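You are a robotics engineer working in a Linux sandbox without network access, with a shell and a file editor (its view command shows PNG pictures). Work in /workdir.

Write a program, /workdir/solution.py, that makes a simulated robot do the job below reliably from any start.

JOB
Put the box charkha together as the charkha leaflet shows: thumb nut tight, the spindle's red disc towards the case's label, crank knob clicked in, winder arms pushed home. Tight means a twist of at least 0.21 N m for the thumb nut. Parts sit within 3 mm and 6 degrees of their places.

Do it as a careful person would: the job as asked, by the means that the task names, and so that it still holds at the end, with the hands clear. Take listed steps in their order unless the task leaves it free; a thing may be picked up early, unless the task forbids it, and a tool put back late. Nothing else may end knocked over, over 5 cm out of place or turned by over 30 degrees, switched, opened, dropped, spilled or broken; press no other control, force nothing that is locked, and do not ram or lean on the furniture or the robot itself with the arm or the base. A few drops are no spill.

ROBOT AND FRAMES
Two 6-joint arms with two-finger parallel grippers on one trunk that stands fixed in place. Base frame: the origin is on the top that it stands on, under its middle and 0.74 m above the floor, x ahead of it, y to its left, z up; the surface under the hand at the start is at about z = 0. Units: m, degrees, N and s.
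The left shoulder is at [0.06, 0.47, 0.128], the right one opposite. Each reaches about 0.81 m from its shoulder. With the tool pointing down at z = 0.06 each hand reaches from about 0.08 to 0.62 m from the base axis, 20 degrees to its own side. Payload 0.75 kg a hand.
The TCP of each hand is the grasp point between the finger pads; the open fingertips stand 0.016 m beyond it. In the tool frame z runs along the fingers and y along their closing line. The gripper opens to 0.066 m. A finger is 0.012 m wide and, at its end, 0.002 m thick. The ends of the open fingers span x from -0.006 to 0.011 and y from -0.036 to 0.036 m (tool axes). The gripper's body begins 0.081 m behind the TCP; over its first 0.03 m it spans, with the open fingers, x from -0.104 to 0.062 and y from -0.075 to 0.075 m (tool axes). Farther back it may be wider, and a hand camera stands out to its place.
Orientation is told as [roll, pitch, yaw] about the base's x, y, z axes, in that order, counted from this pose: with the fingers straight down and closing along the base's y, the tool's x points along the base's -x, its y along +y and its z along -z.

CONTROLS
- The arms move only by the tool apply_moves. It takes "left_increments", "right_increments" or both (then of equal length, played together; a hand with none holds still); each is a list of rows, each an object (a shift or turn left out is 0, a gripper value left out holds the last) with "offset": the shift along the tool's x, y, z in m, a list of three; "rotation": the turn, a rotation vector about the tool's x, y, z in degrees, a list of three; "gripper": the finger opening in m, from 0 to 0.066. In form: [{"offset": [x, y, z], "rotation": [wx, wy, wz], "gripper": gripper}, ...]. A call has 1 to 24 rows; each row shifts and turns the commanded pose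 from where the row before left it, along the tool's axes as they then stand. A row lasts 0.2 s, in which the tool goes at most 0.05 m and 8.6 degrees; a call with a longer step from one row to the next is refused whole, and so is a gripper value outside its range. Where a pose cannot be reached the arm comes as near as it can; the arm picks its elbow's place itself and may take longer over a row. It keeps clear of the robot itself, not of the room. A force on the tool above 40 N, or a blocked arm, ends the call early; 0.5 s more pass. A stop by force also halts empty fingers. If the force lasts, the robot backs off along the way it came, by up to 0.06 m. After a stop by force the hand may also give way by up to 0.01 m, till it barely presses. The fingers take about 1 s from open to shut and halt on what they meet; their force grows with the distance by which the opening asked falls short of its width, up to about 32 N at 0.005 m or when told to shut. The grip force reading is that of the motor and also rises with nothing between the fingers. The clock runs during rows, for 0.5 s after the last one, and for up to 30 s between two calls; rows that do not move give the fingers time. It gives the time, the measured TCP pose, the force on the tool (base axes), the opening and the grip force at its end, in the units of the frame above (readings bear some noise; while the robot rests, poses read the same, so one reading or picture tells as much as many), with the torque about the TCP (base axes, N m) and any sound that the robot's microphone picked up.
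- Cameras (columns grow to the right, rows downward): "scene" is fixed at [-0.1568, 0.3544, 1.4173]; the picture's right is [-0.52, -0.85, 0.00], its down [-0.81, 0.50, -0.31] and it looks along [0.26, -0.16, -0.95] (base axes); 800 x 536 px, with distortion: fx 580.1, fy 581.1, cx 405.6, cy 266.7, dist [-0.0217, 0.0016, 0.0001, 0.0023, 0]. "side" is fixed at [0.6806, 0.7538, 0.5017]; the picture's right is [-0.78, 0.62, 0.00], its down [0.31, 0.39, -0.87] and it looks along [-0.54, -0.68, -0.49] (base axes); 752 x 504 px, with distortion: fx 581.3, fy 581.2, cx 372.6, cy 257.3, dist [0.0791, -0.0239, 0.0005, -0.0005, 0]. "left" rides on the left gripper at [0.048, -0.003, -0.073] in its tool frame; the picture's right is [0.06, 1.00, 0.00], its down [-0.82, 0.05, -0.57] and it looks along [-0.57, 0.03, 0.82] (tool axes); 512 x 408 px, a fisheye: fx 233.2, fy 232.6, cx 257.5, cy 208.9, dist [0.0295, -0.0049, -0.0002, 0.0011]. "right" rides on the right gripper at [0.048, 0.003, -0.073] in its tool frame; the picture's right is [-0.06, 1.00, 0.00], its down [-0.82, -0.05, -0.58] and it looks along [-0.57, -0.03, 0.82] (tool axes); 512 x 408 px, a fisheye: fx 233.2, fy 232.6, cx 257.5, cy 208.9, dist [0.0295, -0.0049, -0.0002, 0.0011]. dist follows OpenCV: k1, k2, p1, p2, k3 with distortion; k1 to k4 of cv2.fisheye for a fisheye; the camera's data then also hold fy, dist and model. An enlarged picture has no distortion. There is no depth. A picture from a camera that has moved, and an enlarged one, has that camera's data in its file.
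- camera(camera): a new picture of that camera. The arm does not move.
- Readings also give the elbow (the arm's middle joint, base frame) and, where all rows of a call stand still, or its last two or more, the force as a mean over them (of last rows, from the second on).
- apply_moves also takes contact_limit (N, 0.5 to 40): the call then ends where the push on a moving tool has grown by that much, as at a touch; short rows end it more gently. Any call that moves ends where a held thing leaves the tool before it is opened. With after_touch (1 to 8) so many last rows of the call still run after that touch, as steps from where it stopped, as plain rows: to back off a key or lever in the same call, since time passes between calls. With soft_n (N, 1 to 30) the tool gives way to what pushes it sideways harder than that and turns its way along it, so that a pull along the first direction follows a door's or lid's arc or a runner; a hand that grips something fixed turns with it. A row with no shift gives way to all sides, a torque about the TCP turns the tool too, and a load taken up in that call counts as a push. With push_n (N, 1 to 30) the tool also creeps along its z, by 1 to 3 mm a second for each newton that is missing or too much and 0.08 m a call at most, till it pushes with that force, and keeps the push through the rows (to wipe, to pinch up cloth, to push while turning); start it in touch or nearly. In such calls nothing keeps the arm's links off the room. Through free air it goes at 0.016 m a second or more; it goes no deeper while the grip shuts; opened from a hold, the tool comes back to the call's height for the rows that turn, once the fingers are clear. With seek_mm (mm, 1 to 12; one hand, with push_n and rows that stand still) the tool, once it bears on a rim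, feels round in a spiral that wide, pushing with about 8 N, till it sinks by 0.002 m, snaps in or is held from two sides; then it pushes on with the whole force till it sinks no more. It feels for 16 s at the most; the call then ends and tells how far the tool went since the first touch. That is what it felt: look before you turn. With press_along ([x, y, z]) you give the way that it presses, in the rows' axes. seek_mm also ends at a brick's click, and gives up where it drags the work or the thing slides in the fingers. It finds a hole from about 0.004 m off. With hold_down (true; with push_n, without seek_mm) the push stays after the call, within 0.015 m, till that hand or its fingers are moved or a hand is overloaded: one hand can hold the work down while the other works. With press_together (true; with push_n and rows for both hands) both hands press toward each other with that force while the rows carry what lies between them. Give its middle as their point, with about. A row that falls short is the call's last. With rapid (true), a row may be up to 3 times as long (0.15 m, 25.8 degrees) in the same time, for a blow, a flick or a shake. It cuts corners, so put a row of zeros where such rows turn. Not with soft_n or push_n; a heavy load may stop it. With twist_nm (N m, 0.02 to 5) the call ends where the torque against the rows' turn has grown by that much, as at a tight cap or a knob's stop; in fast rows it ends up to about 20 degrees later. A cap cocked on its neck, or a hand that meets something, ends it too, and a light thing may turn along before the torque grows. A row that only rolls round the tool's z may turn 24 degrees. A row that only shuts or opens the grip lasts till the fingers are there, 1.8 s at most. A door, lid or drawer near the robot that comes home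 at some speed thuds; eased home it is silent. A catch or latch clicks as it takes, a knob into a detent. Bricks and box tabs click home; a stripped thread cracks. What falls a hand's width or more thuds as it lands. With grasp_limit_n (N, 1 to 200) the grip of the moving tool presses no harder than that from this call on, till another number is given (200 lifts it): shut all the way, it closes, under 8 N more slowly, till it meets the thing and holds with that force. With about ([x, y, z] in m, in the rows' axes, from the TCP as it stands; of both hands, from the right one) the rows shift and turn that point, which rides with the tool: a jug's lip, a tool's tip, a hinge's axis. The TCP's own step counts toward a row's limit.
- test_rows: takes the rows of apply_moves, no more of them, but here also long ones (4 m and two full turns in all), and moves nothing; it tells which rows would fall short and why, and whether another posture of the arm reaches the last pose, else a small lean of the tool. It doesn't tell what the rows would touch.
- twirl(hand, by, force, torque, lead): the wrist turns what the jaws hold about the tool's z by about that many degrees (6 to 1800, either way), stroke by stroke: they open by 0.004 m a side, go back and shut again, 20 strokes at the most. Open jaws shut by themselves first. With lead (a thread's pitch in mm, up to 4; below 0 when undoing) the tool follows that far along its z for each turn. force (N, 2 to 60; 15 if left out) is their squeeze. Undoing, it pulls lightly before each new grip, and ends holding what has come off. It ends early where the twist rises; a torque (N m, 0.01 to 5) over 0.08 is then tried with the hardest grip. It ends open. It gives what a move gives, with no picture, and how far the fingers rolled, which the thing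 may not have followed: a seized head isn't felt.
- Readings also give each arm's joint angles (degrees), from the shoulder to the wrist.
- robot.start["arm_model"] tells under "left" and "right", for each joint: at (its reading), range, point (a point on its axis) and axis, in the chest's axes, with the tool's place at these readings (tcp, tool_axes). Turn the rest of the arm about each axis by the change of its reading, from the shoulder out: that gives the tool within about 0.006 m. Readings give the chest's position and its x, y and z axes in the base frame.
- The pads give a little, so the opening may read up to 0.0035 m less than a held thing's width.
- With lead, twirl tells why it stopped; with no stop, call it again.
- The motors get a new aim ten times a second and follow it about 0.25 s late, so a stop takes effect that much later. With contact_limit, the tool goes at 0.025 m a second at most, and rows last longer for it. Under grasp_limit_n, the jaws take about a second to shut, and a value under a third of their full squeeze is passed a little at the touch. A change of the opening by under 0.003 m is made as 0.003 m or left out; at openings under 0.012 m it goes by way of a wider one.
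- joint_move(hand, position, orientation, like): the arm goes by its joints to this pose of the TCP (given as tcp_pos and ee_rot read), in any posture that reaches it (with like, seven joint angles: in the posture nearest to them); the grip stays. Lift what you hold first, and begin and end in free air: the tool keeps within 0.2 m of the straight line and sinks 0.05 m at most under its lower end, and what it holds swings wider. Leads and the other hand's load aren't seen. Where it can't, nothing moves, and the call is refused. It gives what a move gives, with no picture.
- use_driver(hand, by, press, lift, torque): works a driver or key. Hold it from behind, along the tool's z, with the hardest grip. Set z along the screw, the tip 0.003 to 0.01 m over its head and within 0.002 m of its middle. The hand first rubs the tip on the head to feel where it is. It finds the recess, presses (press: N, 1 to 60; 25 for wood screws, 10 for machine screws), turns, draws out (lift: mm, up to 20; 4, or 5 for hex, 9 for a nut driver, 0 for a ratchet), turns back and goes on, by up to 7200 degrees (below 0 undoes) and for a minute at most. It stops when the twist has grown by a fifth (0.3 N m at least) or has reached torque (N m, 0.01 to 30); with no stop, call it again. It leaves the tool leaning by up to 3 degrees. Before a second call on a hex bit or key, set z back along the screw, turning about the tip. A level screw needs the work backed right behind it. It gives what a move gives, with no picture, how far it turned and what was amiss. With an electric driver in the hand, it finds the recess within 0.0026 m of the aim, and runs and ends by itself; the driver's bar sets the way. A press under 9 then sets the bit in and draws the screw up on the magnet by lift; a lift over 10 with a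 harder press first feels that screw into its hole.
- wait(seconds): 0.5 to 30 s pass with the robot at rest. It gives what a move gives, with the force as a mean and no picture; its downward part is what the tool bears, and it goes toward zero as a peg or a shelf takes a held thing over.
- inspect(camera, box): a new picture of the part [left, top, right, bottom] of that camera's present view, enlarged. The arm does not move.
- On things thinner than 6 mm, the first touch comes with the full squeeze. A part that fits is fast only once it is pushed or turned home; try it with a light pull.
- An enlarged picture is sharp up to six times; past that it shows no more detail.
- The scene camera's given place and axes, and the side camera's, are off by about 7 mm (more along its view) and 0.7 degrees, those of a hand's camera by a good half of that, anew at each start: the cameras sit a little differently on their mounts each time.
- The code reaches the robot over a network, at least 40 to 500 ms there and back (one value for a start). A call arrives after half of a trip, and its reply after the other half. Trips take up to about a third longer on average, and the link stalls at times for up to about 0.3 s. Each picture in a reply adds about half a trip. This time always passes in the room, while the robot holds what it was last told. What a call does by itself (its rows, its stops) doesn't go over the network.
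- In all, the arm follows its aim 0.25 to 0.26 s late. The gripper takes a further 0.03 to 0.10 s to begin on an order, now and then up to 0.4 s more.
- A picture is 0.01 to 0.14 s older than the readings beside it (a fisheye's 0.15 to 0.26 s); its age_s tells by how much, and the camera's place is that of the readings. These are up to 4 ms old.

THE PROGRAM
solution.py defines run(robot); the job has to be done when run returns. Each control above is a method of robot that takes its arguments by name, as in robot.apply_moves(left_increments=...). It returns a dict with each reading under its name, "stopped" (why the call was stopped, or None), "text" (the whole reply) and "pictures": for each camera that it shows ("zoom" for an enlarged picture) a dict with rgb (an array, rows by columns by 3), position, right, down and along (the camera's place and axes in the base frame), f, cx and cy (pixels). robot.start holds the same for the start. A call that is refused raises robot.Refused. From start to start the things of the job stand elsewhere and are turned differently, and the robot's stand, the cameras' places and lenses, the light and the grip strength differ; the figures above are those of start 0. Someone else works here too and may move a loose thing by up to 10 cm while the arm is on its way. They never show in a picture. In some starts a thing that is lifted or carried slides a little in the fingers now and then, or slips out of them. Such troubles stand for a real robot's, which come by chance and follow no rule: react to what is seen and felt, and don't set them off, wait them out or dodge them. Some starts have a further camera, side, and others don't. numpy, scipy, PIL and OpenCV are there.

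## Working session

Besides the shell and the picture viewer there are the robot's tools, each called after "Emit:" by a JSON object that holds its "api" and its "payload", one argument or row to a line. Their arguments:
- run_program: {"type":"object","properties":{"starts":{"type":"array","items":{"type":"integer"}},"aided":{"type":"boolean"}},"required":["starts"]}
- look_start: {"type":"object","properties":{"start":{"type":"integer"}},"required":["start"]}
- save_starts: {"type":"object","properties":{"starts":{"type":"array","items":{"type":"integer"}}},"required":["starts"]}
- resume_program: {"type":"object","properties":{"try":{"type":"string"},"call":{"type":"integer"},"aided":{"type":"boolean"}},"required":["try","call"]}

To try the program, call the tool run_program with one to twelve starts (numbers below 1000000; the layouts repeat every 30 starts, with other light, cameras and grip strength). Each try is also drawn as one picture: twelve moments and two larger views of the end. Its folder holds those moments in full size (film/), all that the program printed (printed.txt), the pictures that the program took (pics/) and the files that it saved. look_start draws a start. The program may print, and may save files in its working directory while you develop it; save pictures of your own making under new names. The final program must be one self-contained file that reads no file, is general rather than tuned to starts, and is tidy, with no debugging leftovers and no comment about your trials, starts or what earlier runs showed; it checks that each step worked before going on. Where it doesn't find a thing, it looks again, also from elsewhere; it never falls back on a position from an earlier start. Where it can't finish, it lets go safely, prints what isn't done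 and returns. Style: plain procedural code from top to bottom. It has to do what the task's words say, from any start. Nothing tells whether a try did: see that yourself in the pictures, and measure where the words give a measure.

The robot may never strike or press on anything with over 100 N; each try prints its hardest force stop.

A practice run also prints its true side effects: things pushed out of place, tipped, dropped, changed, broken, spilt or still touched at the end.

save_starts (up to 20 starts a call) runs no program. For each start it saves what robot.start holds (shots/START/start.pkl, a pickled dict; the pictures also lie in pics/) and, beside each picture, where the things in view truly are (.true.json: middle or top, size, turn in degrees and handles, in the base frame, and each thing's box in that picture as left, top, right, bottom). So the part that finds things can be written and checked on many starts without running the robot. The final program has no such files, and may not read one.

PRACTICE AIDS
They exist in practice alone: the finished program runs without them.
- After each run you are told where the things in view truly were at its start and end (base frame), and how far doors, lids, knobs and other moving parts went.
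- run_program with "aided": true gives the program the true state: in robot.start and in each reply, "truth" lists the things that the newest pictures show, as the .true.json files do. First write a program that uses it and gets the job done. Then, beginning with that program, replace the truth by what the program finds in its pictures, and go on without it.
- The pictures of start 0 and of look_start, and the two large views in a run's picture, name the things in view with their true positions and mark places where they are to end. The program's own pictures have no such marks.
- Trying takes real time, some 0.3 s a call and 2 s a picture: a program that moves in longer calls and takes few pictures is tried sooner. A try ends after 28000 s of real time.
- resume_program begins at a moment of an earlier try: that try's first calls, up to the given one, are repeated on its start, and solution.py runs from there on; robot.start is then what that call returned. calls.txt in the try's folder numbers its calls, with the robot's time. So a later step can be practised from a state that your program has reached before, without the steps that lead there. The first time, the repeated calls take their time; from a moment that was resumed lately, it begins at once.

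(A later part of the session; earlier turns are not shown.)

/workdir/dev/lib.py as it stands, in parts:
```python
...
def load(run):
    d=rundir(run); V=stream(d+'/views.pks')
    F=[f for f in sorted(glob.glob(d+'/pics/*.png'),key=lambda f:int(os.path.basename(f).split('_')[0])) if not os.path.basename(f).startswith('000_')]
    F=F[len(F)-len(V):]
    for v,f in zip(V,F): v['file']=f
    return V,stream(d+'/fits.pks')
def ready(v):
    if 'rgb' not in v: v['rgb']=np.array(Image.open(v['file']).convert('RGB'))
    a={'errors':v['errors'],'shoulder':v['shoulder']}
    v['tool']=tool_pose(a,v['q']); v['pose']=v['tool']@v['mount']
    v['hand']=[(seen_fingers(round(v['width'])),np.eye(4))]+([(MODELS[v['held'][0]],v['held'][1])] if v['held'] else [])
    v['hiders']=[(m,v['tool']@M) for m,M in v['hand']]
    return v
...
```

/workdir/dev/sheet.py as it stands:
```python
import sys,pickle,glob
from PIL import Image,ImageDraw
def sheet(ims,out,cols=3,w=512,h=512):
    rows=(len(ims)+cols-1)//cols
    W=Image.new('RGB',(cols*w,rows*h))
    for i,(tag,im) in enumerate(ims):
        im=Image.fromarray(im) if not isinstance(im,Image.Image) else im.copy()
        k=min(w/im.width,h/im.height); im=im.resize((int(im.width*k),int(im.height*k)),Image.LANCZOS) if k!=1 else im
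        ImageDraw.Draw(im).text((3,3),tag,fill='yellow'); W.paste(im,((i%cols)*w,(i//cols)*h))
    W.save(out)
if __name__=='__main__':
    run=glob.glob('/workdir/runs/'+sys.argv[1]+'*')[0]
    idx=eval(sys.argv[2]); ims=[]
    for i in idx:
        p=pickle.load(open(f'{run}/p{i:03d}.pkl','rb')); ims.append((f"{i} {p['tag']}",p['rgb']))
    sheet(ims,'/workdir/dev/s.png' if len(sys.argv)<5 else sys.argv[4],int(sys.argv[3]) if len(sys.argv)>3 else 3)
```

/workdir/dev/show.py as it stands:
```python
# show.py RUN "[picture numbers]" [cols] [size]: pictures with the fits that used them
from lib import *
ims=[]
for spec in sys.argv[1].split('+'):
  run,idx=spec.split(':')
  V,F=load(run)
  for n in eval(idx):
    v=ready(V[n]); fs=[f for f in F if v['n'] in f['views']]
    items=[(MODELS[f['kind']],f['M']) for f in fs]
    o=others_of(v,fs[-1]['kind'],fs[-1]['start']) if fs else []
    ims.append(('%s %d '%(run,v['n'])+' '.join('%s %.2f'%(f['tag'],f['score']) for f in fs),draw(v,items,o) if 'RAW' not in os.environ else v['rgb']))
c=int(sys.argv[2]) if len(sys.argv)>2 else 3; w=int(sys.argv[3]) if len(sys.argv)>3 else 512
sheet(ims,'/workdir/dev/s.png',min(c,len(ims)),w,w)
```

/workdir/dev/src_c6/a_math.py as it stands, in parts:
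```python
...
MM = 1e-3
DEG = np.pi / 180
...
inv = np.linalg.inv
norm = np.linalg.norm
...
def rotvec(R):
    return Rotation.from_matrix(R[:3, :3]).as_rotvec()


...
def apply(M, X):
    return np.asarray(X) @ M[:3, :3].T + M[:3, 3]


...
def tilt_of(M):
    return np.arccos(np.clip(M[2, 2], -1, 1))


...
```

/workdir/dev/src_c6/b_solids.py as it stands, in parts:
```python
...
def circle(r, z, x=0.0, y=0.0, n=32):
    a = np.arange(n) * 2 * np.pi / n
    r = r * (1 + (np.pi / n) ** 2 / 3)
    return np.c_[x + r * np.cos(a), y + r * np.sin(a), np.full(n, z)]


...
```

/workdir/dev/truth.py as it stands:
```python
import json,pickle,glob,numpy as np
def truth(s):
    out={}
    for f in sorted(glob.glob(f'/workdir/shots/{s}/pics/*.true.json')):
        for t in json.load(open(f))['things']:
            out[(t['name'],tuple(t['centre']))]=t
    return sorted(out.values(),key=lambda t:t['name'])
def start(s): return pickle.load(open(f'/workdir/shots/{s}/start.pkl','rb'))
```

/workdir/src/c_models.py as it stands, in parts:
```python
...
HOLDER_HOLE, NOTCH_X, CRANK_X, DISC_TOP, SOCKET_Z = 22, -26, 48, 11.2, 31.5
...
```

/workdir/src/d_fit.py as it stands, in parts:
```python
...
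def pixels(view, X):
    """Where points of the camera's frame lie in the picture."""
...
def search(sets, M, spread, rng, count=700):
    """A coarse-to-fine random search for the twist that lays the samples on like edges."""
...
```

View /workdir/dev/s.png

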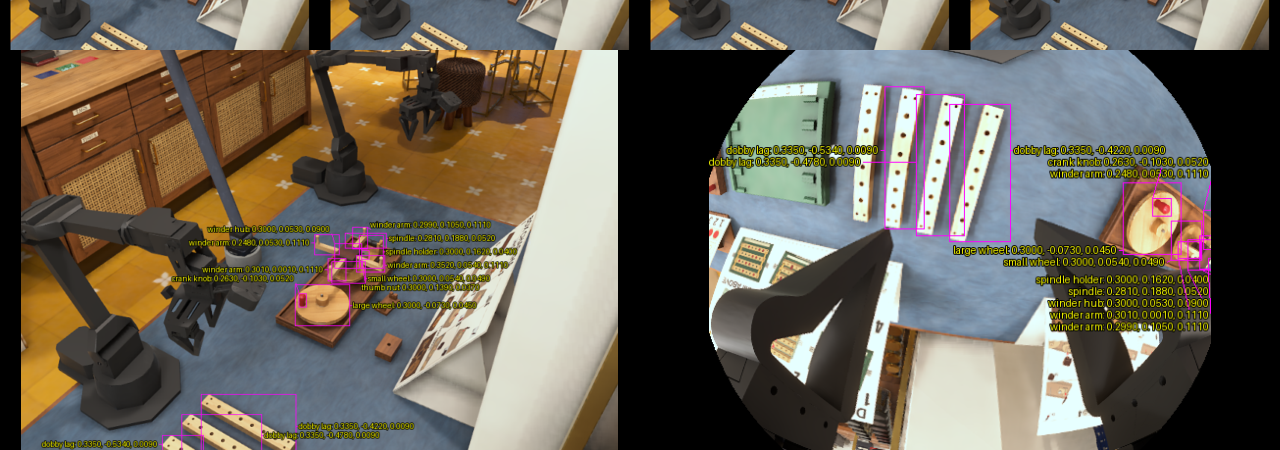

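```bash
cd /workdir; cat > dev/lg.sh <<'E'
#!/bin/bash
# lg.sh RUN from-pattern count [exclude]
awk -v p="$2" '$0 ~ p {f=1} f' /workdir/runs/$1/log.txt | grep -vE "${4:-settle|MARK}" | head -${3:-40} | sed 's/np.float64//g; s/ [0-9]*s c/ c/; s/  */ /g' | cut -c1-150
E
chmod +x dev/lg.sh; cat runs/026*/replies.txt | grep "^heard" | sort | uniq -c; dev/lg.sh 026_start40 "plan small wheel" 36; echo; dev/lg.sh 026_start40 "plan crank knob" 50 "settle|MARK|case|change"
```

```text
     11 heard: snap
      1 heard: thud
[p82 c281] plan small wheel 0.13 right goal width 30.40 depth 0.00 least 3.00 tilt 7.50
[p83 c285] look small wheel [(0.87)] [ 0.72 0.48 -2.41] [-0.03 0.29 -0.21]
[p83 c289] at grasp [-1.17 1. -0.48]
[p84 c293] grip small wheel 0.83 [0.89 2.38 0.28] [-0.08 0.27 0.39] w 29.00
[p86 c297] grip small wheel 0.71 [-0.01 -0.01 0.08] [-0. -0.09 -0.13] w 29.00
[p87 c298] case 0.87 [ 1.63 -0.45 0.08] [-0. 0.63 0.06]
[p87 c298] change [ 0.63 -0.47 0.15] [0.61 0.26 0.15]
[p89 c306] grip small wheel 0.64 [-0.67 -0.12 1.03] [-0.01 -0.7 -0.02] w 29.00
[p89 c306] case 0.95 [-0.28 0.15 -0.21] [0.02 0.02 0.02]
[p89 c306] change [-0.28 0.6 0.86] [ 0.03 0.72 -0. ]
[p89 c307] slip on 2.31 [ 1.28 1.45 55.29] [0.7 2.2 7.8]
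[p91 c314] grip small wheel 0.67 [0.1 0.04 0.14] [ 0.07 -1.63 -0.34] w 29.00
[p92 c315] case 0.84 [-1.24 -0.69 -0.95] [-0.14 -0.44 0.19]
[p92 c315] change [-1.06 -1.04 -0.85] [-0.45 1.84 0.1 ]
[p94 c323] grip small wheel 0.69 [0.01 0.05 0.01] [0.12 0.05 0.09] w 29.00
[p94 c323] case 0.95 [0.13 0.46 0.67] [ 0.04 0. -0.09]
[p94 c323] change [0.08 0.54 0.68] [-0.1 -0.03 0. ]
[p94 c324] slip on 2.41 [-0.44 1.97 55.18] [-0.6 1.1 10.3]
[p96 c331] grip small wheel 0.61 [ 0.54 -0.03 -1.13] [ 0.5 -2.06 0.29] w 29.00
[p97 c332] case 0.88 [ 0.88 -0.07 -0.08] [ 0.01 0.33 -0.19]
[p97 c332] change [ 0.69 -0.7 -1.42] [-0.22 2.15 -0.05]
[p99 c340] grip small wheel 0.63 [ 0. 0.02 -0.03] [ 0.02 -0.04 0.01] w 29.00
[p99 c340] case 0.95 [-0.32 0.19 0.14] [0.05 0.04 0.07]
[p99 c340] change [-0.38 0.23 0.11] [ 0.02 0.1 -0.06]
[p99 c341] slip on 1.11 [ 1.69 0.67 56.49] [ 0.5 -0.1 10.6]
[p101 c347] grip small wheel 0.65 [-0. -0.08 0.61] [-0.26 -0.36 0.29] w 29.00
[p102 c348] case 0.82 [ 0.31 -0.3 0.04] [ 0.1 -0.03 -0.01]
[p102 c348] change [ 0.58 -0.24 0.76] [ 0.18 0.43 -0.3 ]
[p104 c356] grip small wheel 0.68 [-0.2 -0.05 0.07] [ 0.17 -0.77 0.15] w 29.00
[p104 c356] case 0.94 [-0.15 -0.08 -0.19] [-0.02 0.04 0.08]
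[p104 c356] change [-0.21 -0.04 -0.14] [-0.11 0.77 -0.22]
[p104 c357] slip on 1.84 [-0.45 2.6 55.76] [ 0.3 0.3 10.6]
[p106 c363] grip small wheel 0.68 [ 0.28 0.14 -0.43] [-0.37 0.5 -0.39] w 29.00
[p107 c364] case 0.82 [-0.09 0.25 0.04] [-0.05 -0.09 -0.09]
[p107 c364] change [ 0.12 -0.02 -0.41] [ 0.3 -0.6 0.47]
[p109 c372] grip small wheel 0.65 [-0.34 -0.15 0.41] [ 0.28 -0.76 0.19] w 29.00

[p181 c618] plan crank knob 2.42 right goal width 17.80 depth 0.15 least 3.00 tilt 33.85
[p182 c621] look crank knob [(0.87), (0.16)] [ 0.11 -1.34 -0.4 ] [ 0.5 -0.04 3.38]
[p182 c625] at grasp [0.41 1.8 2.01]
[p183 c629] grip crank knob 0.83 [-0.05 2.84 0.41] [0.06 0.77 1.73] w 16.50
[p185 c634] grip crank knob 0.71 [ 0.04 -0. 0.29] [ 0.21 -0.82 -0.1 ] w 16.50
[p186 c635] part large wheel 0.85 [0.3 0.94 0.88] [ 0.27 -0.1 -4.08]
[p187 c636] hole 2.50 3.20 0.83
[p189 c644] grip crank knob 0.71 [-0.01 0.01 -0.08] [ 0.01 -0.2 -0.02] w 16.50
[p190 c645] part large wheel 0.87 [ 0.02 -0.16 0.17] [ 0.14 0.03 -0.08]
[p191 c646] hole 1.37 359.20 0.61
[p193 c652] grip crank knob 0.74 [ 0.12 -0.04 -0.37] [ 0. -0.13 0.05] w 16.50
[p194 c653] part large wheel 0.87 [ 0.03 -0.3 -0.01] [ 0.01 0.01 -0.07]
[p195 c654] hole 1.47 0.00 0.62
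[p195 c655] slip on 0.34 [-0.6 3.24 9.67] [-1.4 -1. 9.6]
[p197 c661] grip crank knob 0.74 [-0.18 0.03 0.26] [ 0.15 0.99 -0.11] w 16.50
[p198 c662] part large wheel 0.82 [-0.09 -0.29 -0.03] [-0.01 0.02 0.03]
[p199 c663] hole 2.72 358.00 0.83
[p201 c671] grip crank knob 0.73 [ 0.02 -0.01 -0.03] [ 0.01 -0.04 0.02] w 16.50
[p202 c672] part large wheel 0.84 [ 0.18 -0.19 0.18] [-0.03 -0.17 0.1 ]
[p203 c673] hole 1.07 359.20 0.69
[p205 c679] grip crank knob 0.75 [-0.06 0.01 0.17] [ 0.01 -0.03 -0.1 ] w 16.50
[p206 c680] part large wheel 0.85 [ 0.02 -0.1 -0.08] [0.05 0.03 0.17]
[p207 c681] hole 1.64 359.60 0.76
[p207 c682] slip on 0.75 [-1.03 2.93 9.27] [-1.2 -2.8 10.9]
[p209 c688] grip crank knob 0.68 [ 0.04 -0.02 -0.31] [-0.03 0.01 -0.01] w 16.50
[p210 c689] part large wheel 0.86 [0.38 1.06 0.06] [-0.09 0.26 -1.76]
[p211 c690] hole 2.39 359.20 0.83
[p213 c698] grip crank knob 0.74 [-0.06 -0.02 0.11] [-0.02 0.38 0.1 ] w 16.50
[p214 c699] part large wheel 0.88 [0.13 0.09 0.1 ] [ 0.1 0.01 -0.01]
[p215 c700] hole 0.79 358.80 0.61
[p217 c706] grip crank knob 0.75 [-0.01 0.03 -0.03] [ 0.04 -0.39 -0.11] w 16.50
[p218 c707] part large wheel 0.88 [ 0.13 -0.13 -0. ] [ 0.03 0.08 -0.15]
[p219 c708] hole 1.08 0.00 0.61
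[p219 c709] slip on 0.49 [-0.38 5.33 9.54] [ 0.1 -1.3 7.9]
[p221 c715] grip crank knob 0.71 [-0.22 0.02 0.27] [ 0.08 1.5 -0.11] w 16.50
[p222 c716] part large wheel 0.78 [-0.73 0.85 -0.1 ] [-0.14 -0.17 0.47]
[p223 c717] hole 2.51 358.80 0.83
[p225 c725] grip crank knob 0.75 [ 0.05 -0.02 -0.14] [-0.01 -0.16 0.08] w 16.50
[p226 c726] part large wheel 0.83 [-0.06 0.22 -0.07] [ 0.1 -0.16 -0.19]
[p227 c727] hole 1.60 358.40 0.74
[p229 c733] grip crank knob 0.77 [ 0.03 0.02 -0.16] [ 0. -0.21 -0.06] w 16.50
[p230 c734] part large wheel 0.84 [ 0.06 -0.07 -0.01] [ 0. -0.02 0.19]
[p231 c735] hole 1.49 0.00 0.74
[p231 c736] slip on 1.40 [-0.17 1.08 8.61] [-2.2 -0.3 6.8]
[p233 c742] grip crank knob 0.76 [ 0.05 -0.01 -0.19] [ 0.05 -0.43 0.09] w 16.50
[p234 c743] part large wheel 0.82 [-0.38 -1.01 -0.27] [ 0.06 0.22 -0.17]
[p235 c744] hole 2.44 358.40 0.83
[p237 c752] grip crank knob 0.75 [-0. 0.02 -0. ] [ 0.02 0.28 -0.11] w 16.50
[p238 c753] part large wheel 0.84 [0.66 0.18 0.26] [-0.09 -0.1 0.03]
[p239 c754] hole 0.02 310.40 0.68
```

```bash
cd /workdir; head -4 runs/026_start40/log.txt | cut -c1-250;  dev/lg.sh 026_start40 "plan small wheel" 14 "MARK"; dev/lg.sh 026_start40 "plan crank knob" 22 "MARK|case|part|hole"; cd dev; python3 show.py "026_start40:[83,87,88,191,192,194]" 3 560
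```

```text
[p4 20s c10] mount right [-0.38  0.05 -1.68  2.9  -1.03 -0.08] [np.float64(0.78), np.float64(0.78), np.float64(0.78)]
[p16 68s c34] mount left [ 3.9   2.07 -3.49 -1.83  2.96 -0.01] [np.float64(0.89), np.float64(0.88), np.float64(0.89)]
[p28 138s c59] case [0.25 0.03] -90.11 [-0.69  0.09 -0.25  2.41 -0.88  0.81 -0.12 -2.32 -1.7 ] [ 0.47  0.55 -0.24 -2.06 -0.59 -2.31  0.12  2.32  0.67]
[p28 144s c59] found thumb nut 1.00 [ 0.07 -0.14 -0.  ] 0.00
[p82 c281] plan small wheel 0.13 right goal width 30.40 depth 0.00 least 3.00 tilt 7.50
[p83 c285] look small wheel [(0.87)] [ 0.72 0.48 -2.41] [-0.03 0.29 -0.21]
[p83 c286] settle [ 0.75 4.72 -2.07] 0.51 [ 0.45 0.22 -0.04 0.09 -0.69 0.35]
[p83 c287] settle [ 0.26 2. -0.96] 0.23 [ 0.27 0.28 -0.32 -0.15 0.06 0.41]
[p83 c288] settle [ 1.26 1.7 -0.75] 0.30 [ 0.21 0.3 -0.41 -0.18 -0.06 0.36]
[p83 c289] at grasp [-1.17 1. -0.48]
[p84 c293] grip small wheel 0.83 [0.89 2.38 0.28] [-0.08 0.27 0.39] w 29.00
[p86 c297] grip small wheel 0.71 [-0.01 -0.01 0.08] [-0. -0.09 -0.13] w 29.00
[p87 c298] case 0.87 [ 1.63 -0.45 0.08] [-0. 0.63 0.06]
[p87 c298] change [ 0.63 -0.47 0.15] [0.61 0.26 0.15]
[p87 c301] settle [ 0.58 4.78 -5.04] 0.30 [ 0.21 1.24 -1.25 -0.22 -0.13 0.41]
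[p87 c302] settle [ 1.31 2.27 -2.56] 0.26 [-0.02 1.01 -1.33 -0.06 0.54 0.13]
[p87 c303] settle [ 2.22 1.39 -0.14] 0.17 [-0.14 0.5 -0.86 -0.04 0.24 -0.01]
[p89 c306] grip small wheel 0.64 [-0.67 -0.12 1.03] [-0.01 -0.7 -0.02] w 29.00
[p181 c618] plan crank knob 2.42 right goal width 17.80 depth 0.15 least 3.00 tilt 33.85
[p182 c621] look crank knob [(0.87), (0.16)] [ 0.11 -1.34 -0.4 ] [ 0.5 -0.04 3.38]
[p182 c622] settle [ 3.4 5.83 -3.61] 0.38 [ 0.57 1.2 -1.07 0.15 -0.66 0.1 ]
[p182 c623] settle [ 0.35 4.02 -1.08] 0.35 [ 0.62 0.32 -0.35 0.13 -0.59 0.56]
[p182 c624] settle [-0.38 1.87 -1.98] 0.25 [ 0.32 0.43 -0.16 0.12 -0.27 -0.17]
[p182 c625] at grasp [0.41 1.8 2.01]
[p183 c629] grip crank knob 0.83 [-0.05 2.84 0.41] [0.06 0.77 1.73] w 16.50
[p185 c634] grip crank knob 0.71 [ 0.04 -0. 0.29] [ 0.21 -0.82 -0.1 ] w 16.50
[p187 c636] change [-0.71 0.86 1.22] [0.96 0.76 0.8 ]
[p187 c639] settle [ 2.08 6.38 -4.65] 0.61 [ 0.89 1.43 -0.96 1.1 -1.2 -0.7 ]
[p187 c640] settle [ 1.46 2.75 -2.78] 0.30 [ 0.28 0.82 -0.34 1.04 -0.43 -1.1 ]
[p187 c641] settle [ 0.49 0.73 -0.97] 0.34 [ 0.12 0.22 -0.28 -0.44 -0.23 0.31]
[p189 c644] grip crank knob 0.71 [-0.01 0.01 -0.08] [ 0.01 -0.2 -0.02] w 16.50
[p191 c646] change [-0.66 0.89 0.09] [0.7 0. 0.55]
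[p191 c647] settle [ 0.75 0.75 -1.71] 0.13 [-0. 0.44 -0.2 0.14 -0.02 -0.32]
[p191 c648] settle [-0.03 1.57 -0.9 ] 0.15 [ 0.26 0.3 -0.23 0.16 -0.23 0.1 ]
[p191 c649] settle [-0.53 0.45 -0.51] 0.16 [ 0.07 0.15 -0.05 0.03 0.08 -0.04]
[p193 c652] grip crank knob 0.74 [ 0.12 -0.04 -0.37] [ 0. -0.13 0.05] w 16.50
[p195 c654] change [ 0.07 0.25 -0.27] [-0.06 0.1 -0.13]
[p195 c655] slip on 0.34 [-0.6 3.24 9.67] [-1.4 -1. 9.6]
[p197 c661] grip crank knob 0.74 [-0.18 0.03 0.26] [ 0.15 0.99 -0.11] w 16.50
[p199 c663] change [-0.93 0.63 -0.33] [ 1.61 -1.13 1.73]
```

View /workdir/dev/s.png

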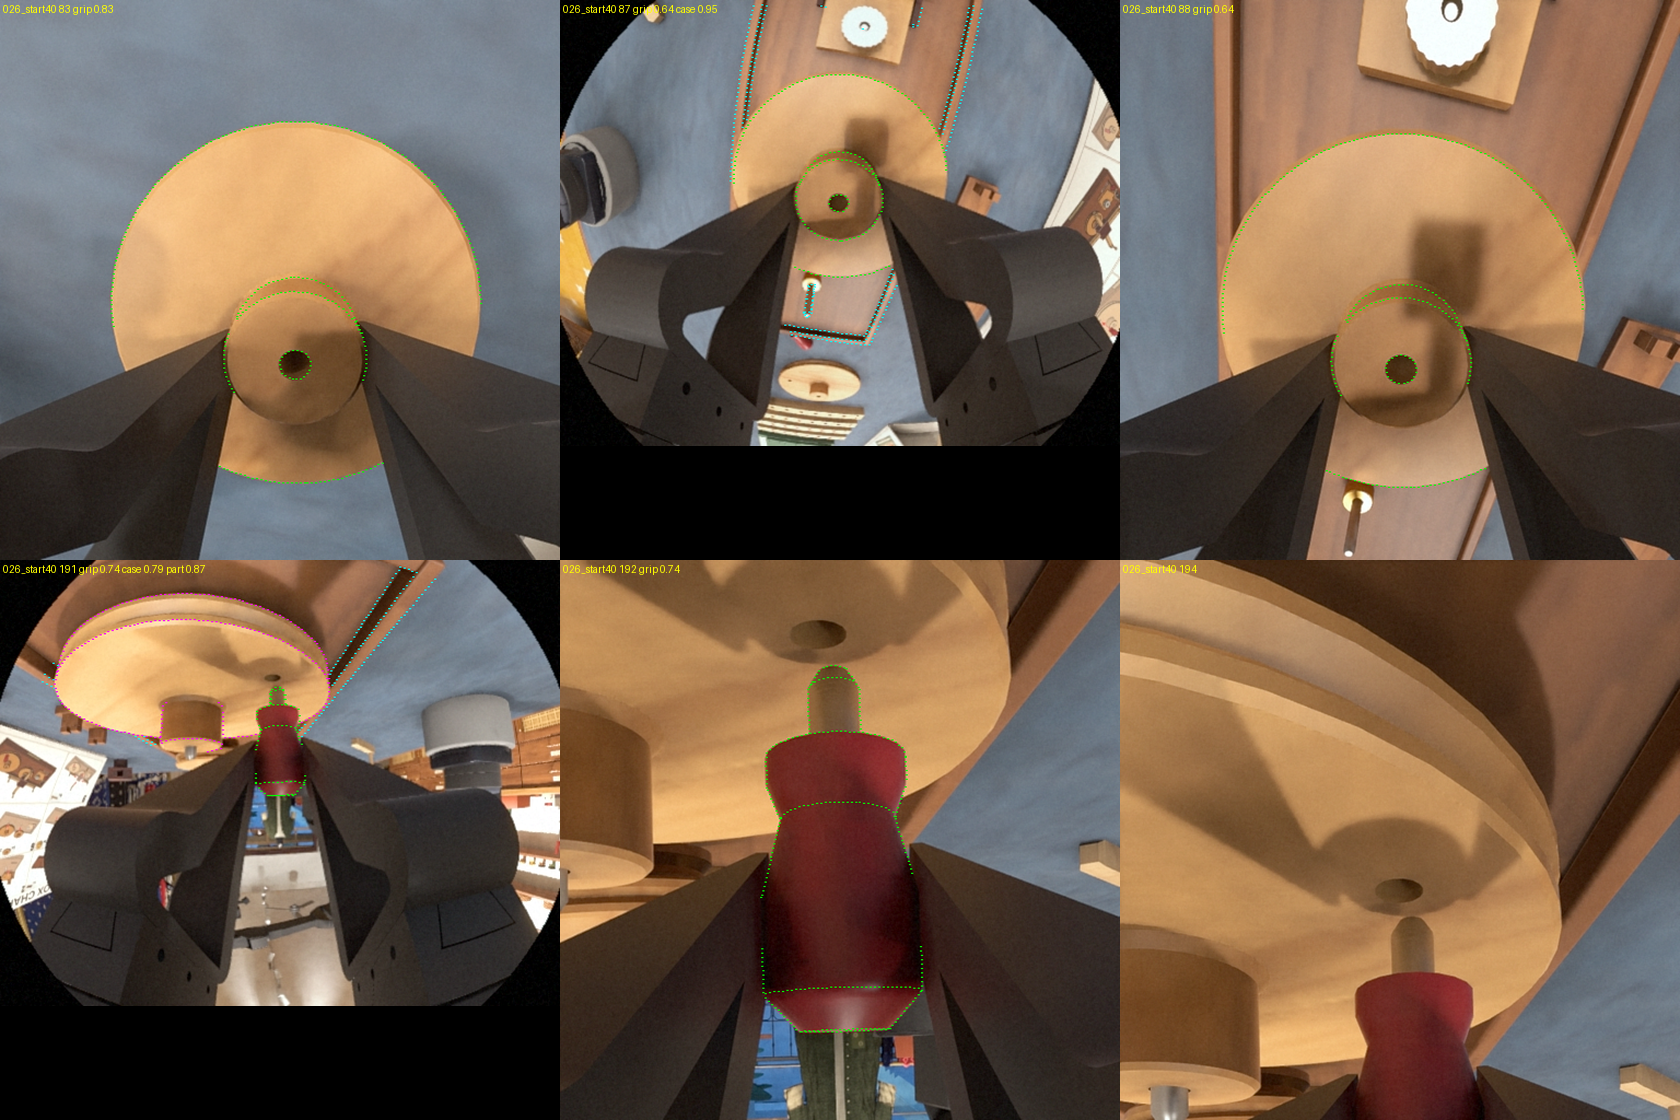

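```bash
cd /workdir; grep -E "settle|plan |cut short" runs/026_start40/log.txt | awk '/plan|cut/{print; n=0; next} n++<1' | sed 's/ [0-9]*s c/ c/; s/  */ /g' | cut -c1-100 | head -30; grep -A3 "joint_move" runs/026_start40/replies.txt | cut -c1-220 | head -40
```

```text
[p28 c59] plan spindle holder 0.44 left goal width 58 depth 0.27 least 3.00 tilt 0.01
[p29 c64] settle [-0.21 -0.27 -1.04] 0.25 [-0.08 0.23 -0.16 0.09 0.16 -0.16]
[p37 c89] plan thumb nut 2.56 right [ 0.24 -0. 0.02] width 27.70 depth 0.00 least 3.00 tilt 22.50
[p38 c94] settle [ 0.44 -0.27 -0.43] 0.24 [ 0.03 0. 0.03 -0.24 -0.11 0.06]
[p41 c108] plan thumb nut 0.17 left goal width 27.70 depth 0.15 least 3.00 tilt 0.00
[p42 c113] settle [ 0.76 0.18 -1.23] 0.19 [ 0.1 0.04 0.17 -0.02 -0.28 -0.08]
[p53 c187] plan spindle 0.19 left goal width 13.50 depth 0.00 least 3.00 tilt 0.00
[p54 c191] settle [ 0.01 1.54 -0.19] 0.15 [ 0.09 -0.19 0.4 0.02 -0.06 0.06]
[p64 c217] plan brass bush 0.58 right goal width 18 depth 0.39 least 3.00 tilt 7.50
[p65 c222] settle [ 0.89 4.22 -2.06] 0.32 [ 0.32 1.45 -2.41 -0.33 1. 0.29]
[p73 c250] plan brass bush 0.43 left goal width 18 depth 0.27 least 3.00 tilt 0.00
[p74 c255] settle [ 0.3 -0.04 -0.39] 0.16 [-0.02 0.16 -0.21 0.09 0.18 0. ]
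[p82 c281] plan small wheel 0.13 right goal width 30.40 depth 0.00 least 3.00 tilt 7.50
[p83 c286] settle [ 0.75 4.72 -2.07] 0.51 [ 0.45 0.22 -0.04 0.09 -0.69 0.35]
[p126 c435] plan small wheel 0.13 right goal width 30.40 depth 0.00 least 3.00 tilt 7.69
[p127 c439] settle [ 1.55 6.16 -2.23] 0.26 [ 0.28 1.33 -0.91 -0.17 -0.58 0.48]
[p167 c568] plan large wheel 0.05 right goal width 30.60 depth 0.00 least 3.00 tilt 0.16
[p168 c572] settle [ 0.57 6.78 -3.99] 0.10 [ 1.05 1.23 -0.55 -0.05 -0.73 1.16]
[p181 c618] plan crank knob 2.42 right goal width 17.80 depth 0.15 least 3.00 tilt 33.85
[p182 c622] settle [ 3.4 5.83 -3.61] 0.38 [ 0.57 1.2 -1.07 0.15 -0.66 0.1 ]
[p287 c869] plan crank knob 2.43 right goal width 17.80 depth 0.15 least 3.00 tilt 33.98
[p288 c873] settle [ 1.54 6.25 -4.28] 0.54 [ 0.61 0.82 -0.71 0.31 -0.62 0.74]
[p300 c920] plan winder hub 0.21 left goal width 50 depth 0.00 least 3.00 tilt 7.50
[p301 c926] settle [ 0.25 -1.41 -1.4 ] 0.39 [-0.15 0.45 -0.48 0.01 0.41 -0.05]
[p309 c953] plan winder arm 3.51 left [0.41 0.3 0. ] width 8 depth 0.45 least 3.00 tilt 37.50
[p310 c957] settle [ 1.51 1.15 -0.94] 0.17 [0.44 0.15 0.1 0.13 0.13 0.56]
[p313 c973] plan winder arm 0.17 left goal width 12.20 depth 0.15 least 3.00 tilt 0.04
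[p314 c977] settle [ 0.34 0.59 -0.49] 0.19 [ 0.07 0.15 -0.13 0.05 0.14 0.14]
[p330 c1123] plan winder arm 1.83 left [0.43 0.36 0. ] width 8 depth 0.30 least 3.00 tilt 7.50
[p331 c1127] settle [ 0.77 1.38 -0.67] 0.39 [-0.01 -0.01 0.14 0.43 -0. -0.19]
## 2 joint_move {'hand': 'left', 'position': [0.29584416761752075, 0.44998183638259326, 0.2774261481641631], 'orientation': [-0.20397151679630057, -2.245391013552605, -17.30623518951384]}
time_s: 3.1
left_tcp_pos: [0.2955, 0.4503, 0.2731]
left_ee_rot: [-0.5, -1.4, -17.4]
--
## 4 joint_move {'hand': 'right', 'position': [0.22217264865787306, -0.24888636756678725, 0.2128518546471813], 'orientation': [2.1835350964263665, -1.487188713010359, 0.48367799025288943]}
time_s: 5.9
left_tcp_pos: [0.2954, 0.4502, 0.2731]
left_ee_rot: [-0.6, -1.4, -17.4]
--
## 167 joint_move {'hand': 'left', 'position': [0.25128222387590377, 0.1404829820433904, 0.10704068388695862], 'orientation': [-3.270525367068389, 0.42867416504288536, -13.515488099963255]}
time_s: 277.9
left_tcp_pos: [0.2501, 0.1431, 0.0988]
left_ee_rot: [-2.3, 1.3, -13.5]
--
## 916 joint_move {'hand': 'right', 'position': [0.2148168073992064, -0.11656690691077613, 0.11278090058900411], 'orientation': [-4.227879574281056, -37.99338893902006, 176.0122666018254]}
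time_s: 1216.9
left_tcp_pos: [0.2971, 0.446, 0.2736]
left_ee_rot: [-2.5, 0.4, -16.5]
```

```bash
cd /workdir; python3 - <<'E'
import re,glob,numpy as np
np.set_printoptions(precision=1,suppress=True)
for d in sorted(glob.glob('runs/026*')):
    arm=None; out=[]
    for l in open(d+'/log.txt'):
        m=re.search(r'plan (.*?) [\d.]+ (left|right)',l)
        if m: arm=m.group(2); first=True; kind=m.group(1)
        if 'twists' in l and out[-1:]!=['|']: out.append('|')
        m=re.search(r'settle \[(.*?)\]',l)
        if m and first:
            first=False
            if arm=='right': out.append(np.array(m.group(1).split(),float))
    print(d[-2:],*out)
E
awk '/^## 10[5-9] /,/^## 112 /' runs/026_start40/replies.txt | grep -vE "elbow|chest|torque|gripper_f|grip_w|contact" | cut -c1-200 | head -40
```

```text
## 105 apply_moves {'right_increments': 2}
time_s: 146.7
left_tcp_pos: [0.2911, 0.447, 0.2724]
left_ee_rot: [-2.3, -0.1, -15.6]
left_joint angles: [3.7, -23.1, 0.0, 104.6, 2.3, 99.0, -11.6]
right_tcp_pos: [0.2368, -0.0114, 0.0368]
right_ee_rot: [-2.3, 22.9, -93.7]
right_joint angles: [64.7, 22.3, 0.0, 100.5, 17.2, 37.8, 146.1]
right joints allow a turn about the tool's z of: [30.0, -320.0]
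## 106 apply_moves {'right_increments': 9}
time_s: 149.1
left_tcp_pos: [0.2911, 0.4471, 0.2725]
left_ee_rot: [-2.3, -0.1, -15.6]
left_joint angles: [3.7, -23.2, 0.0, 104.6, 2.3, 99.0, -11.6]
right_tcp_pos: [0.2358, -0.0138, 0.0707]
right_ee_rot: [-2.2, 22.7, -93.3]
right_joint angles: [64.7, 18.7, 0.0, 98.7, 15.3, 43.1, 148.1]
right joints allow a turn about the tool's z of: [20.0, -320.0]
## 107 wait {'seconds': 0.5}
time_s: 150.2
left_tcp_pos: [0.2911, 0.4471, 0.2725]
left_ee_rot: [-2.3, -0.1, -15.6]
left_mean force: [0.11, -0.53, -0.36]
left_joint angles: [3.7, -23.2, 0.0, 104.6, 2.3, 99.0, -11.6]
right_tcp_pos: [0.2358, -0.0137, 0.0711]
right_ee_rot: [-2.2, 22.7, -93.3]
right_mean force: [-0.38, -0.37, -1.74]
right_joint angles: [64.7, 18.7, 0.0, 98.7, 15.3, 43.2, 148.1]
## 109 apply_moves {'right_increments': 17}
time_s: 158.1
left_tcp_pos: [0.291, 0.447, 0.2727]
left_ee_rot: [-2.3, -0.2, -15.5]
left_joint angles: [3.6, -23.2, 0.0, 104.5, 2.4, 99.0, -11.6]
right_tcp_pos: [0.2947, -0.4434, 0.2699]
right_ee_rot: [1.8, -0.6, 14.6]
right_joint angles: [4.9, -22.9, 0.0, 104.9, 1.9, 97.8, -9.5]
right joints allow a turn about the tool's z of: [180.0, -160.0]
## 110 apply_moves {'left_increments': 22}
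time_s: 163.7
left_tcp_pos: [0.2336, -0.0003, 0.0781]Traceback (most recent call last):
  File "<stdin>", line 8, in <module>
ValueError: The truth value of an array with more than one element is ambiguous. Use a.any() or a.all()
```

```bash
cd /workdir; cat > dev/t_cmd.py <<'E'
import re,glob,sys,numpy as np
np.set_printoptions(precision=1,suppress=True)
for d in sorted(glob.glob('/workdir/runs/%s*'%sys.argv[1])):
  for side in ('right','left'):
    arm=None; out=[]; first=False
    for l in open(d+'/log.txt'):
        m=re.search(r'plan (.*?) [\d.]+ (left|right)',l)
        if m: arm=m.group(2); first=True; kind=m.group(1)
        if 'twists' in l and out[-1:]!=['|']: out.append('|')
        m=re.search(r'settle \[(.*?)\]',l)
        if m and first:
            first=False
            if arm==side: out.append('%.1f'%np.linalg.norm(np.array(m.group(1).split(),float)))
    print(d[-2:],side[0],*out,end='    ')
  print()
E
python3 dev/t_cmd.py 026; grep -E "right_tcp_pos|^## |stopped" runs/026_start40/replies.txt | awk '/^## 109 /,/^## 219 /' | grep right_tcp | uniq -c | tail -22
```

```text
40 r 0.7 | 4.8 5.2 6.7 7.9 7.7 7.7    40 l 1.1 1.5 | 1.6 0.5 2.0 2.1 0.8 1.7 0.9 2.5 1.0    
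41 r 1.5 | 3.2 3.1 1.6 2.8 2.1 1.9    41 l 1.8 1.4 | 0.4 1.0 1.0 1.0 1.8 1.4 1.1 1.6    
42 r 1.3 | 2.6 2.2 2.9    42 l 2.1 0.6 | 1.0 0.9 0.9 2.7 1.6 1.4 1.3 2.6    
43 r | 1.4 1.3 1.9 0.8 2.8 1.9    43 l 0.9 2.8 0.8 | 2.7 0.8 1.2 1.5 1.6 2.7 2.3    
44 r | 1.9 2.6 3.8 5.0 4.2    44 l 1.3 1.7 0.5 | 1.5 1.1 2.3 1.7 0.8 2.3 1.7 2.0 1.7    
45 r 1.1 | 2.3 2.7 2.2 2.8 0.9 0.6    45 l 1.0 1.1 | 1.2 1.2 0.8 1.0 1.3 1.0 1.2 1.8    
46 r 1.3 | 3.2 2.9 4.0 4.4 2.6 2.5    46 l 0.7 1.4 | 1.0 1.5 1.2 1.4 1.7 3.0 1.9 1.4    
47 r 2.0 | 2.0 1.7    47 l 0.7 1.1 1.0 | 1.7    
48 r 1.0 | 5.5 5.9 5.0 4.3    48 l 0.6 6.3 1.4 | 0.7 1.0 1.0 1.0 2.3 0.5 1.4 1.4    
49 r 2.8 | 3.1 4.3 2.7 3.1 2.2    49 l 1.5 1.3 | 2.4 2.1 1.9 2.8 2.4 2.2 3.7    
50 r | 4.1 3.9 3.9 3.5 3.6    50 l 0.7 1.3 1.4 | 0.6 0.8 1.8 1.6 1.6 2.4 0.6 1.2 2.0    
51 r 0.9 | 1.6 0.9 1.1 1.4 0.9    51 l 1.8 1.0 | 1.0 2.1 0.8 1.0 1.9 1.6 1.9 1.5    
      1 right_tcp_pos: [0.2932, -0.4443, 0.2688]
      1 right_tcp_pos: [0.2931, -0.4443, 0.2688]
      1 right_tcp_pos: [0.2931, -0.4443, 0.2687]
      1 right_tcp_pos: [0.293, -0.4444, 0.2687]
      2 right_tcp_pos: [0.2928, -0.4443, 0.2688]
      2 right_tcp_pos: [0.2927, -0.4444, 0.2688]
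      2 right_tcp_pos: [0.2926, -0.4445, 0.2688]
      1 right_tcp_pos: [0.2926, -0.4445, 0.2689]
      3 right_tcp_pos: [0.2925, -0.4446, 0.2689]
      1 right_tcp_pos: [0.2924, -0.4447, 0.2689]
      3 right_tcp_pos: [0.2924, -0.4447, 0.269]
      2 right_tcp_pos: [0.2923, -0.4448, 0.269]
      5 right_tcp_pos: [0.2923, -0.4448, 0.2691]
      1 right_tcp_pos: [0.2923, -0.4451, 0.2689]
      1 right_tcp_pos: [0.2922, -0.4451, 0.2689]
     13 right_tcp_pos: [0.2922, -0.4451, 0.269]
     17 right_tcp_pos: [0.2922, -0.4451, 0.2691]
      1 right_tcp_pos: [0.2922, -0.4452, 0.2691]
      2 right_tcp_pos: [0.2922, -0.4451, 0.2691]
     13 right_tcp_pos: [0.2921, -0.4451, 0.2691]
      3 right_tcp_pos: [0.2921, -0.4452, 0.2691]
      1 right_tcp_pos: [0.2921, -0.4451, 0.2691]
```

```bash
cd /workdir/dev; cat > t_hole.py <<'E'
from lib import *
ims=[]
for run,ns in [(a.split(':')[0],eval(a.split(':')[1])) for a in sys.argv[1:]]:
  V,F=load(run)
  for n in ns:
    v=ready(V[n]); W=[P for k,P,f in V[n+1]['things'] if k=='large wheel'][0]
    im=cv2.resize(v['rgb'],None,fx=3,fy=3,interpolation=cv2.INTER_CUBIC)
    u=pixels(v,apply(inv(v['pose'])@W,circle(3.2,DISC_TOP,CRANK_X,0,24)*MM)); c=u.mean(0)*3
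    K=v['tool']@v['held'][1]; ax=pixels(v,apply(inv(v['pose'])@K,np.array([[0,0,z] for z in np.arange(-8,10,1)])*MM))
    for p in (u+.5)*3-.5: cv2.circle(im,tuple(np.round(p).astype(int).tolist()),1,(0,255,0),-1)
    for p in (ax+.5)*3-.5: cv2.circle(im,tuple(np.round(p).astype(int).tolist()),1,(0,255,255),-1)
    x,y=c.astype(int); ims.append((run[-2:]+' %d'%n,im[max(0,y-200):y+200,max(0,x-200):x+200]))
    print(n,apply(inv(W),K[:3,3])/MM, rotvec(inv(W)@K)/DEG, tilt_of(W)/DEG)
sheet(ims,'s.png',min(4,len(ims)),400,400)
E
python3 t_hole.py "026_start40:[190,194,206,218]"; dev/lg.sh 2>/dev/null; ./lg.sh 026_start40 "c869" 22 "MARK|case|part|change|settle"
```

```text
190 [47.55  0.88 14.91] [   0.31    0.24 -118.92] 0.2639759165840277
194 [48.56 -0.61 15.76] [  -0.01   -0.23 -120.  ] 0.2902897264820771
206 [49.57 -1.16 15.59] [  0.15   0.07 -89.33] 0.4006584947499737
218 [47.26 -0.43 15.37] [  -0.35    0.04 -119.91] 0.2947715605666393
[p287 c869] hole 4.65 358.40 1.00
[p287 c869] plan crank knob 2.43 right goal width 17.80 depth 0.15 least 3.00 tilt 33.98
[p288 c872] look crank knob [(0.79), (0.12)] [-0.13 0.03 0.11] [-0.24 0.05 -0.15]
[p288 c876] at grasp [-1.16 0.84 0.49]
[p289 c880] grip crank knob 0.78 [-1.05 2.63 0.06] [ 0.24 0.41 -0.7 ] w 16.50
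[p291 c885] grip crank knob 0.74 [ 0.38 0.08 -1.29] [ 0.44 -0.45 0.37] w 16.50
[p293 c887] hole 2.89 358.00 1.00
[p295 c895] grip crank knob 0.79 [-0. 0.01 0.03] [ 0.04 -0.05 0.06] w 16.50
[p297 c897] hole -0.00 0.00 0.78
[p297 c898] slip on 7.55 [0.39 1.42 2.44] [-1.1 -0.2 0.4]
[p297 c899] home 0.41 [-0.99 1.87 0.42] [-0.1 -1.7 5.3]
[p297 c900] pushed 11 [ 0.5 -0.8 11.4] [211.43 -72.81 69.07] []
[p297 c901] pushed 15 [-0.3 -0.5 16.1] [210.9 -71.83 68.05] ['heard: snap']
[p297 c901] swing -40.06
[p297 c902] swing -22.68
[p297 c903] swing -6.08
[p297 c904] swing 3.70
[p297 c905] swing 3.80
[p297 c906] swing 4.58
[p297 c907] swing 5.25
[p297 c908] swing 6.08
[p297 c909] swing 6.00
```

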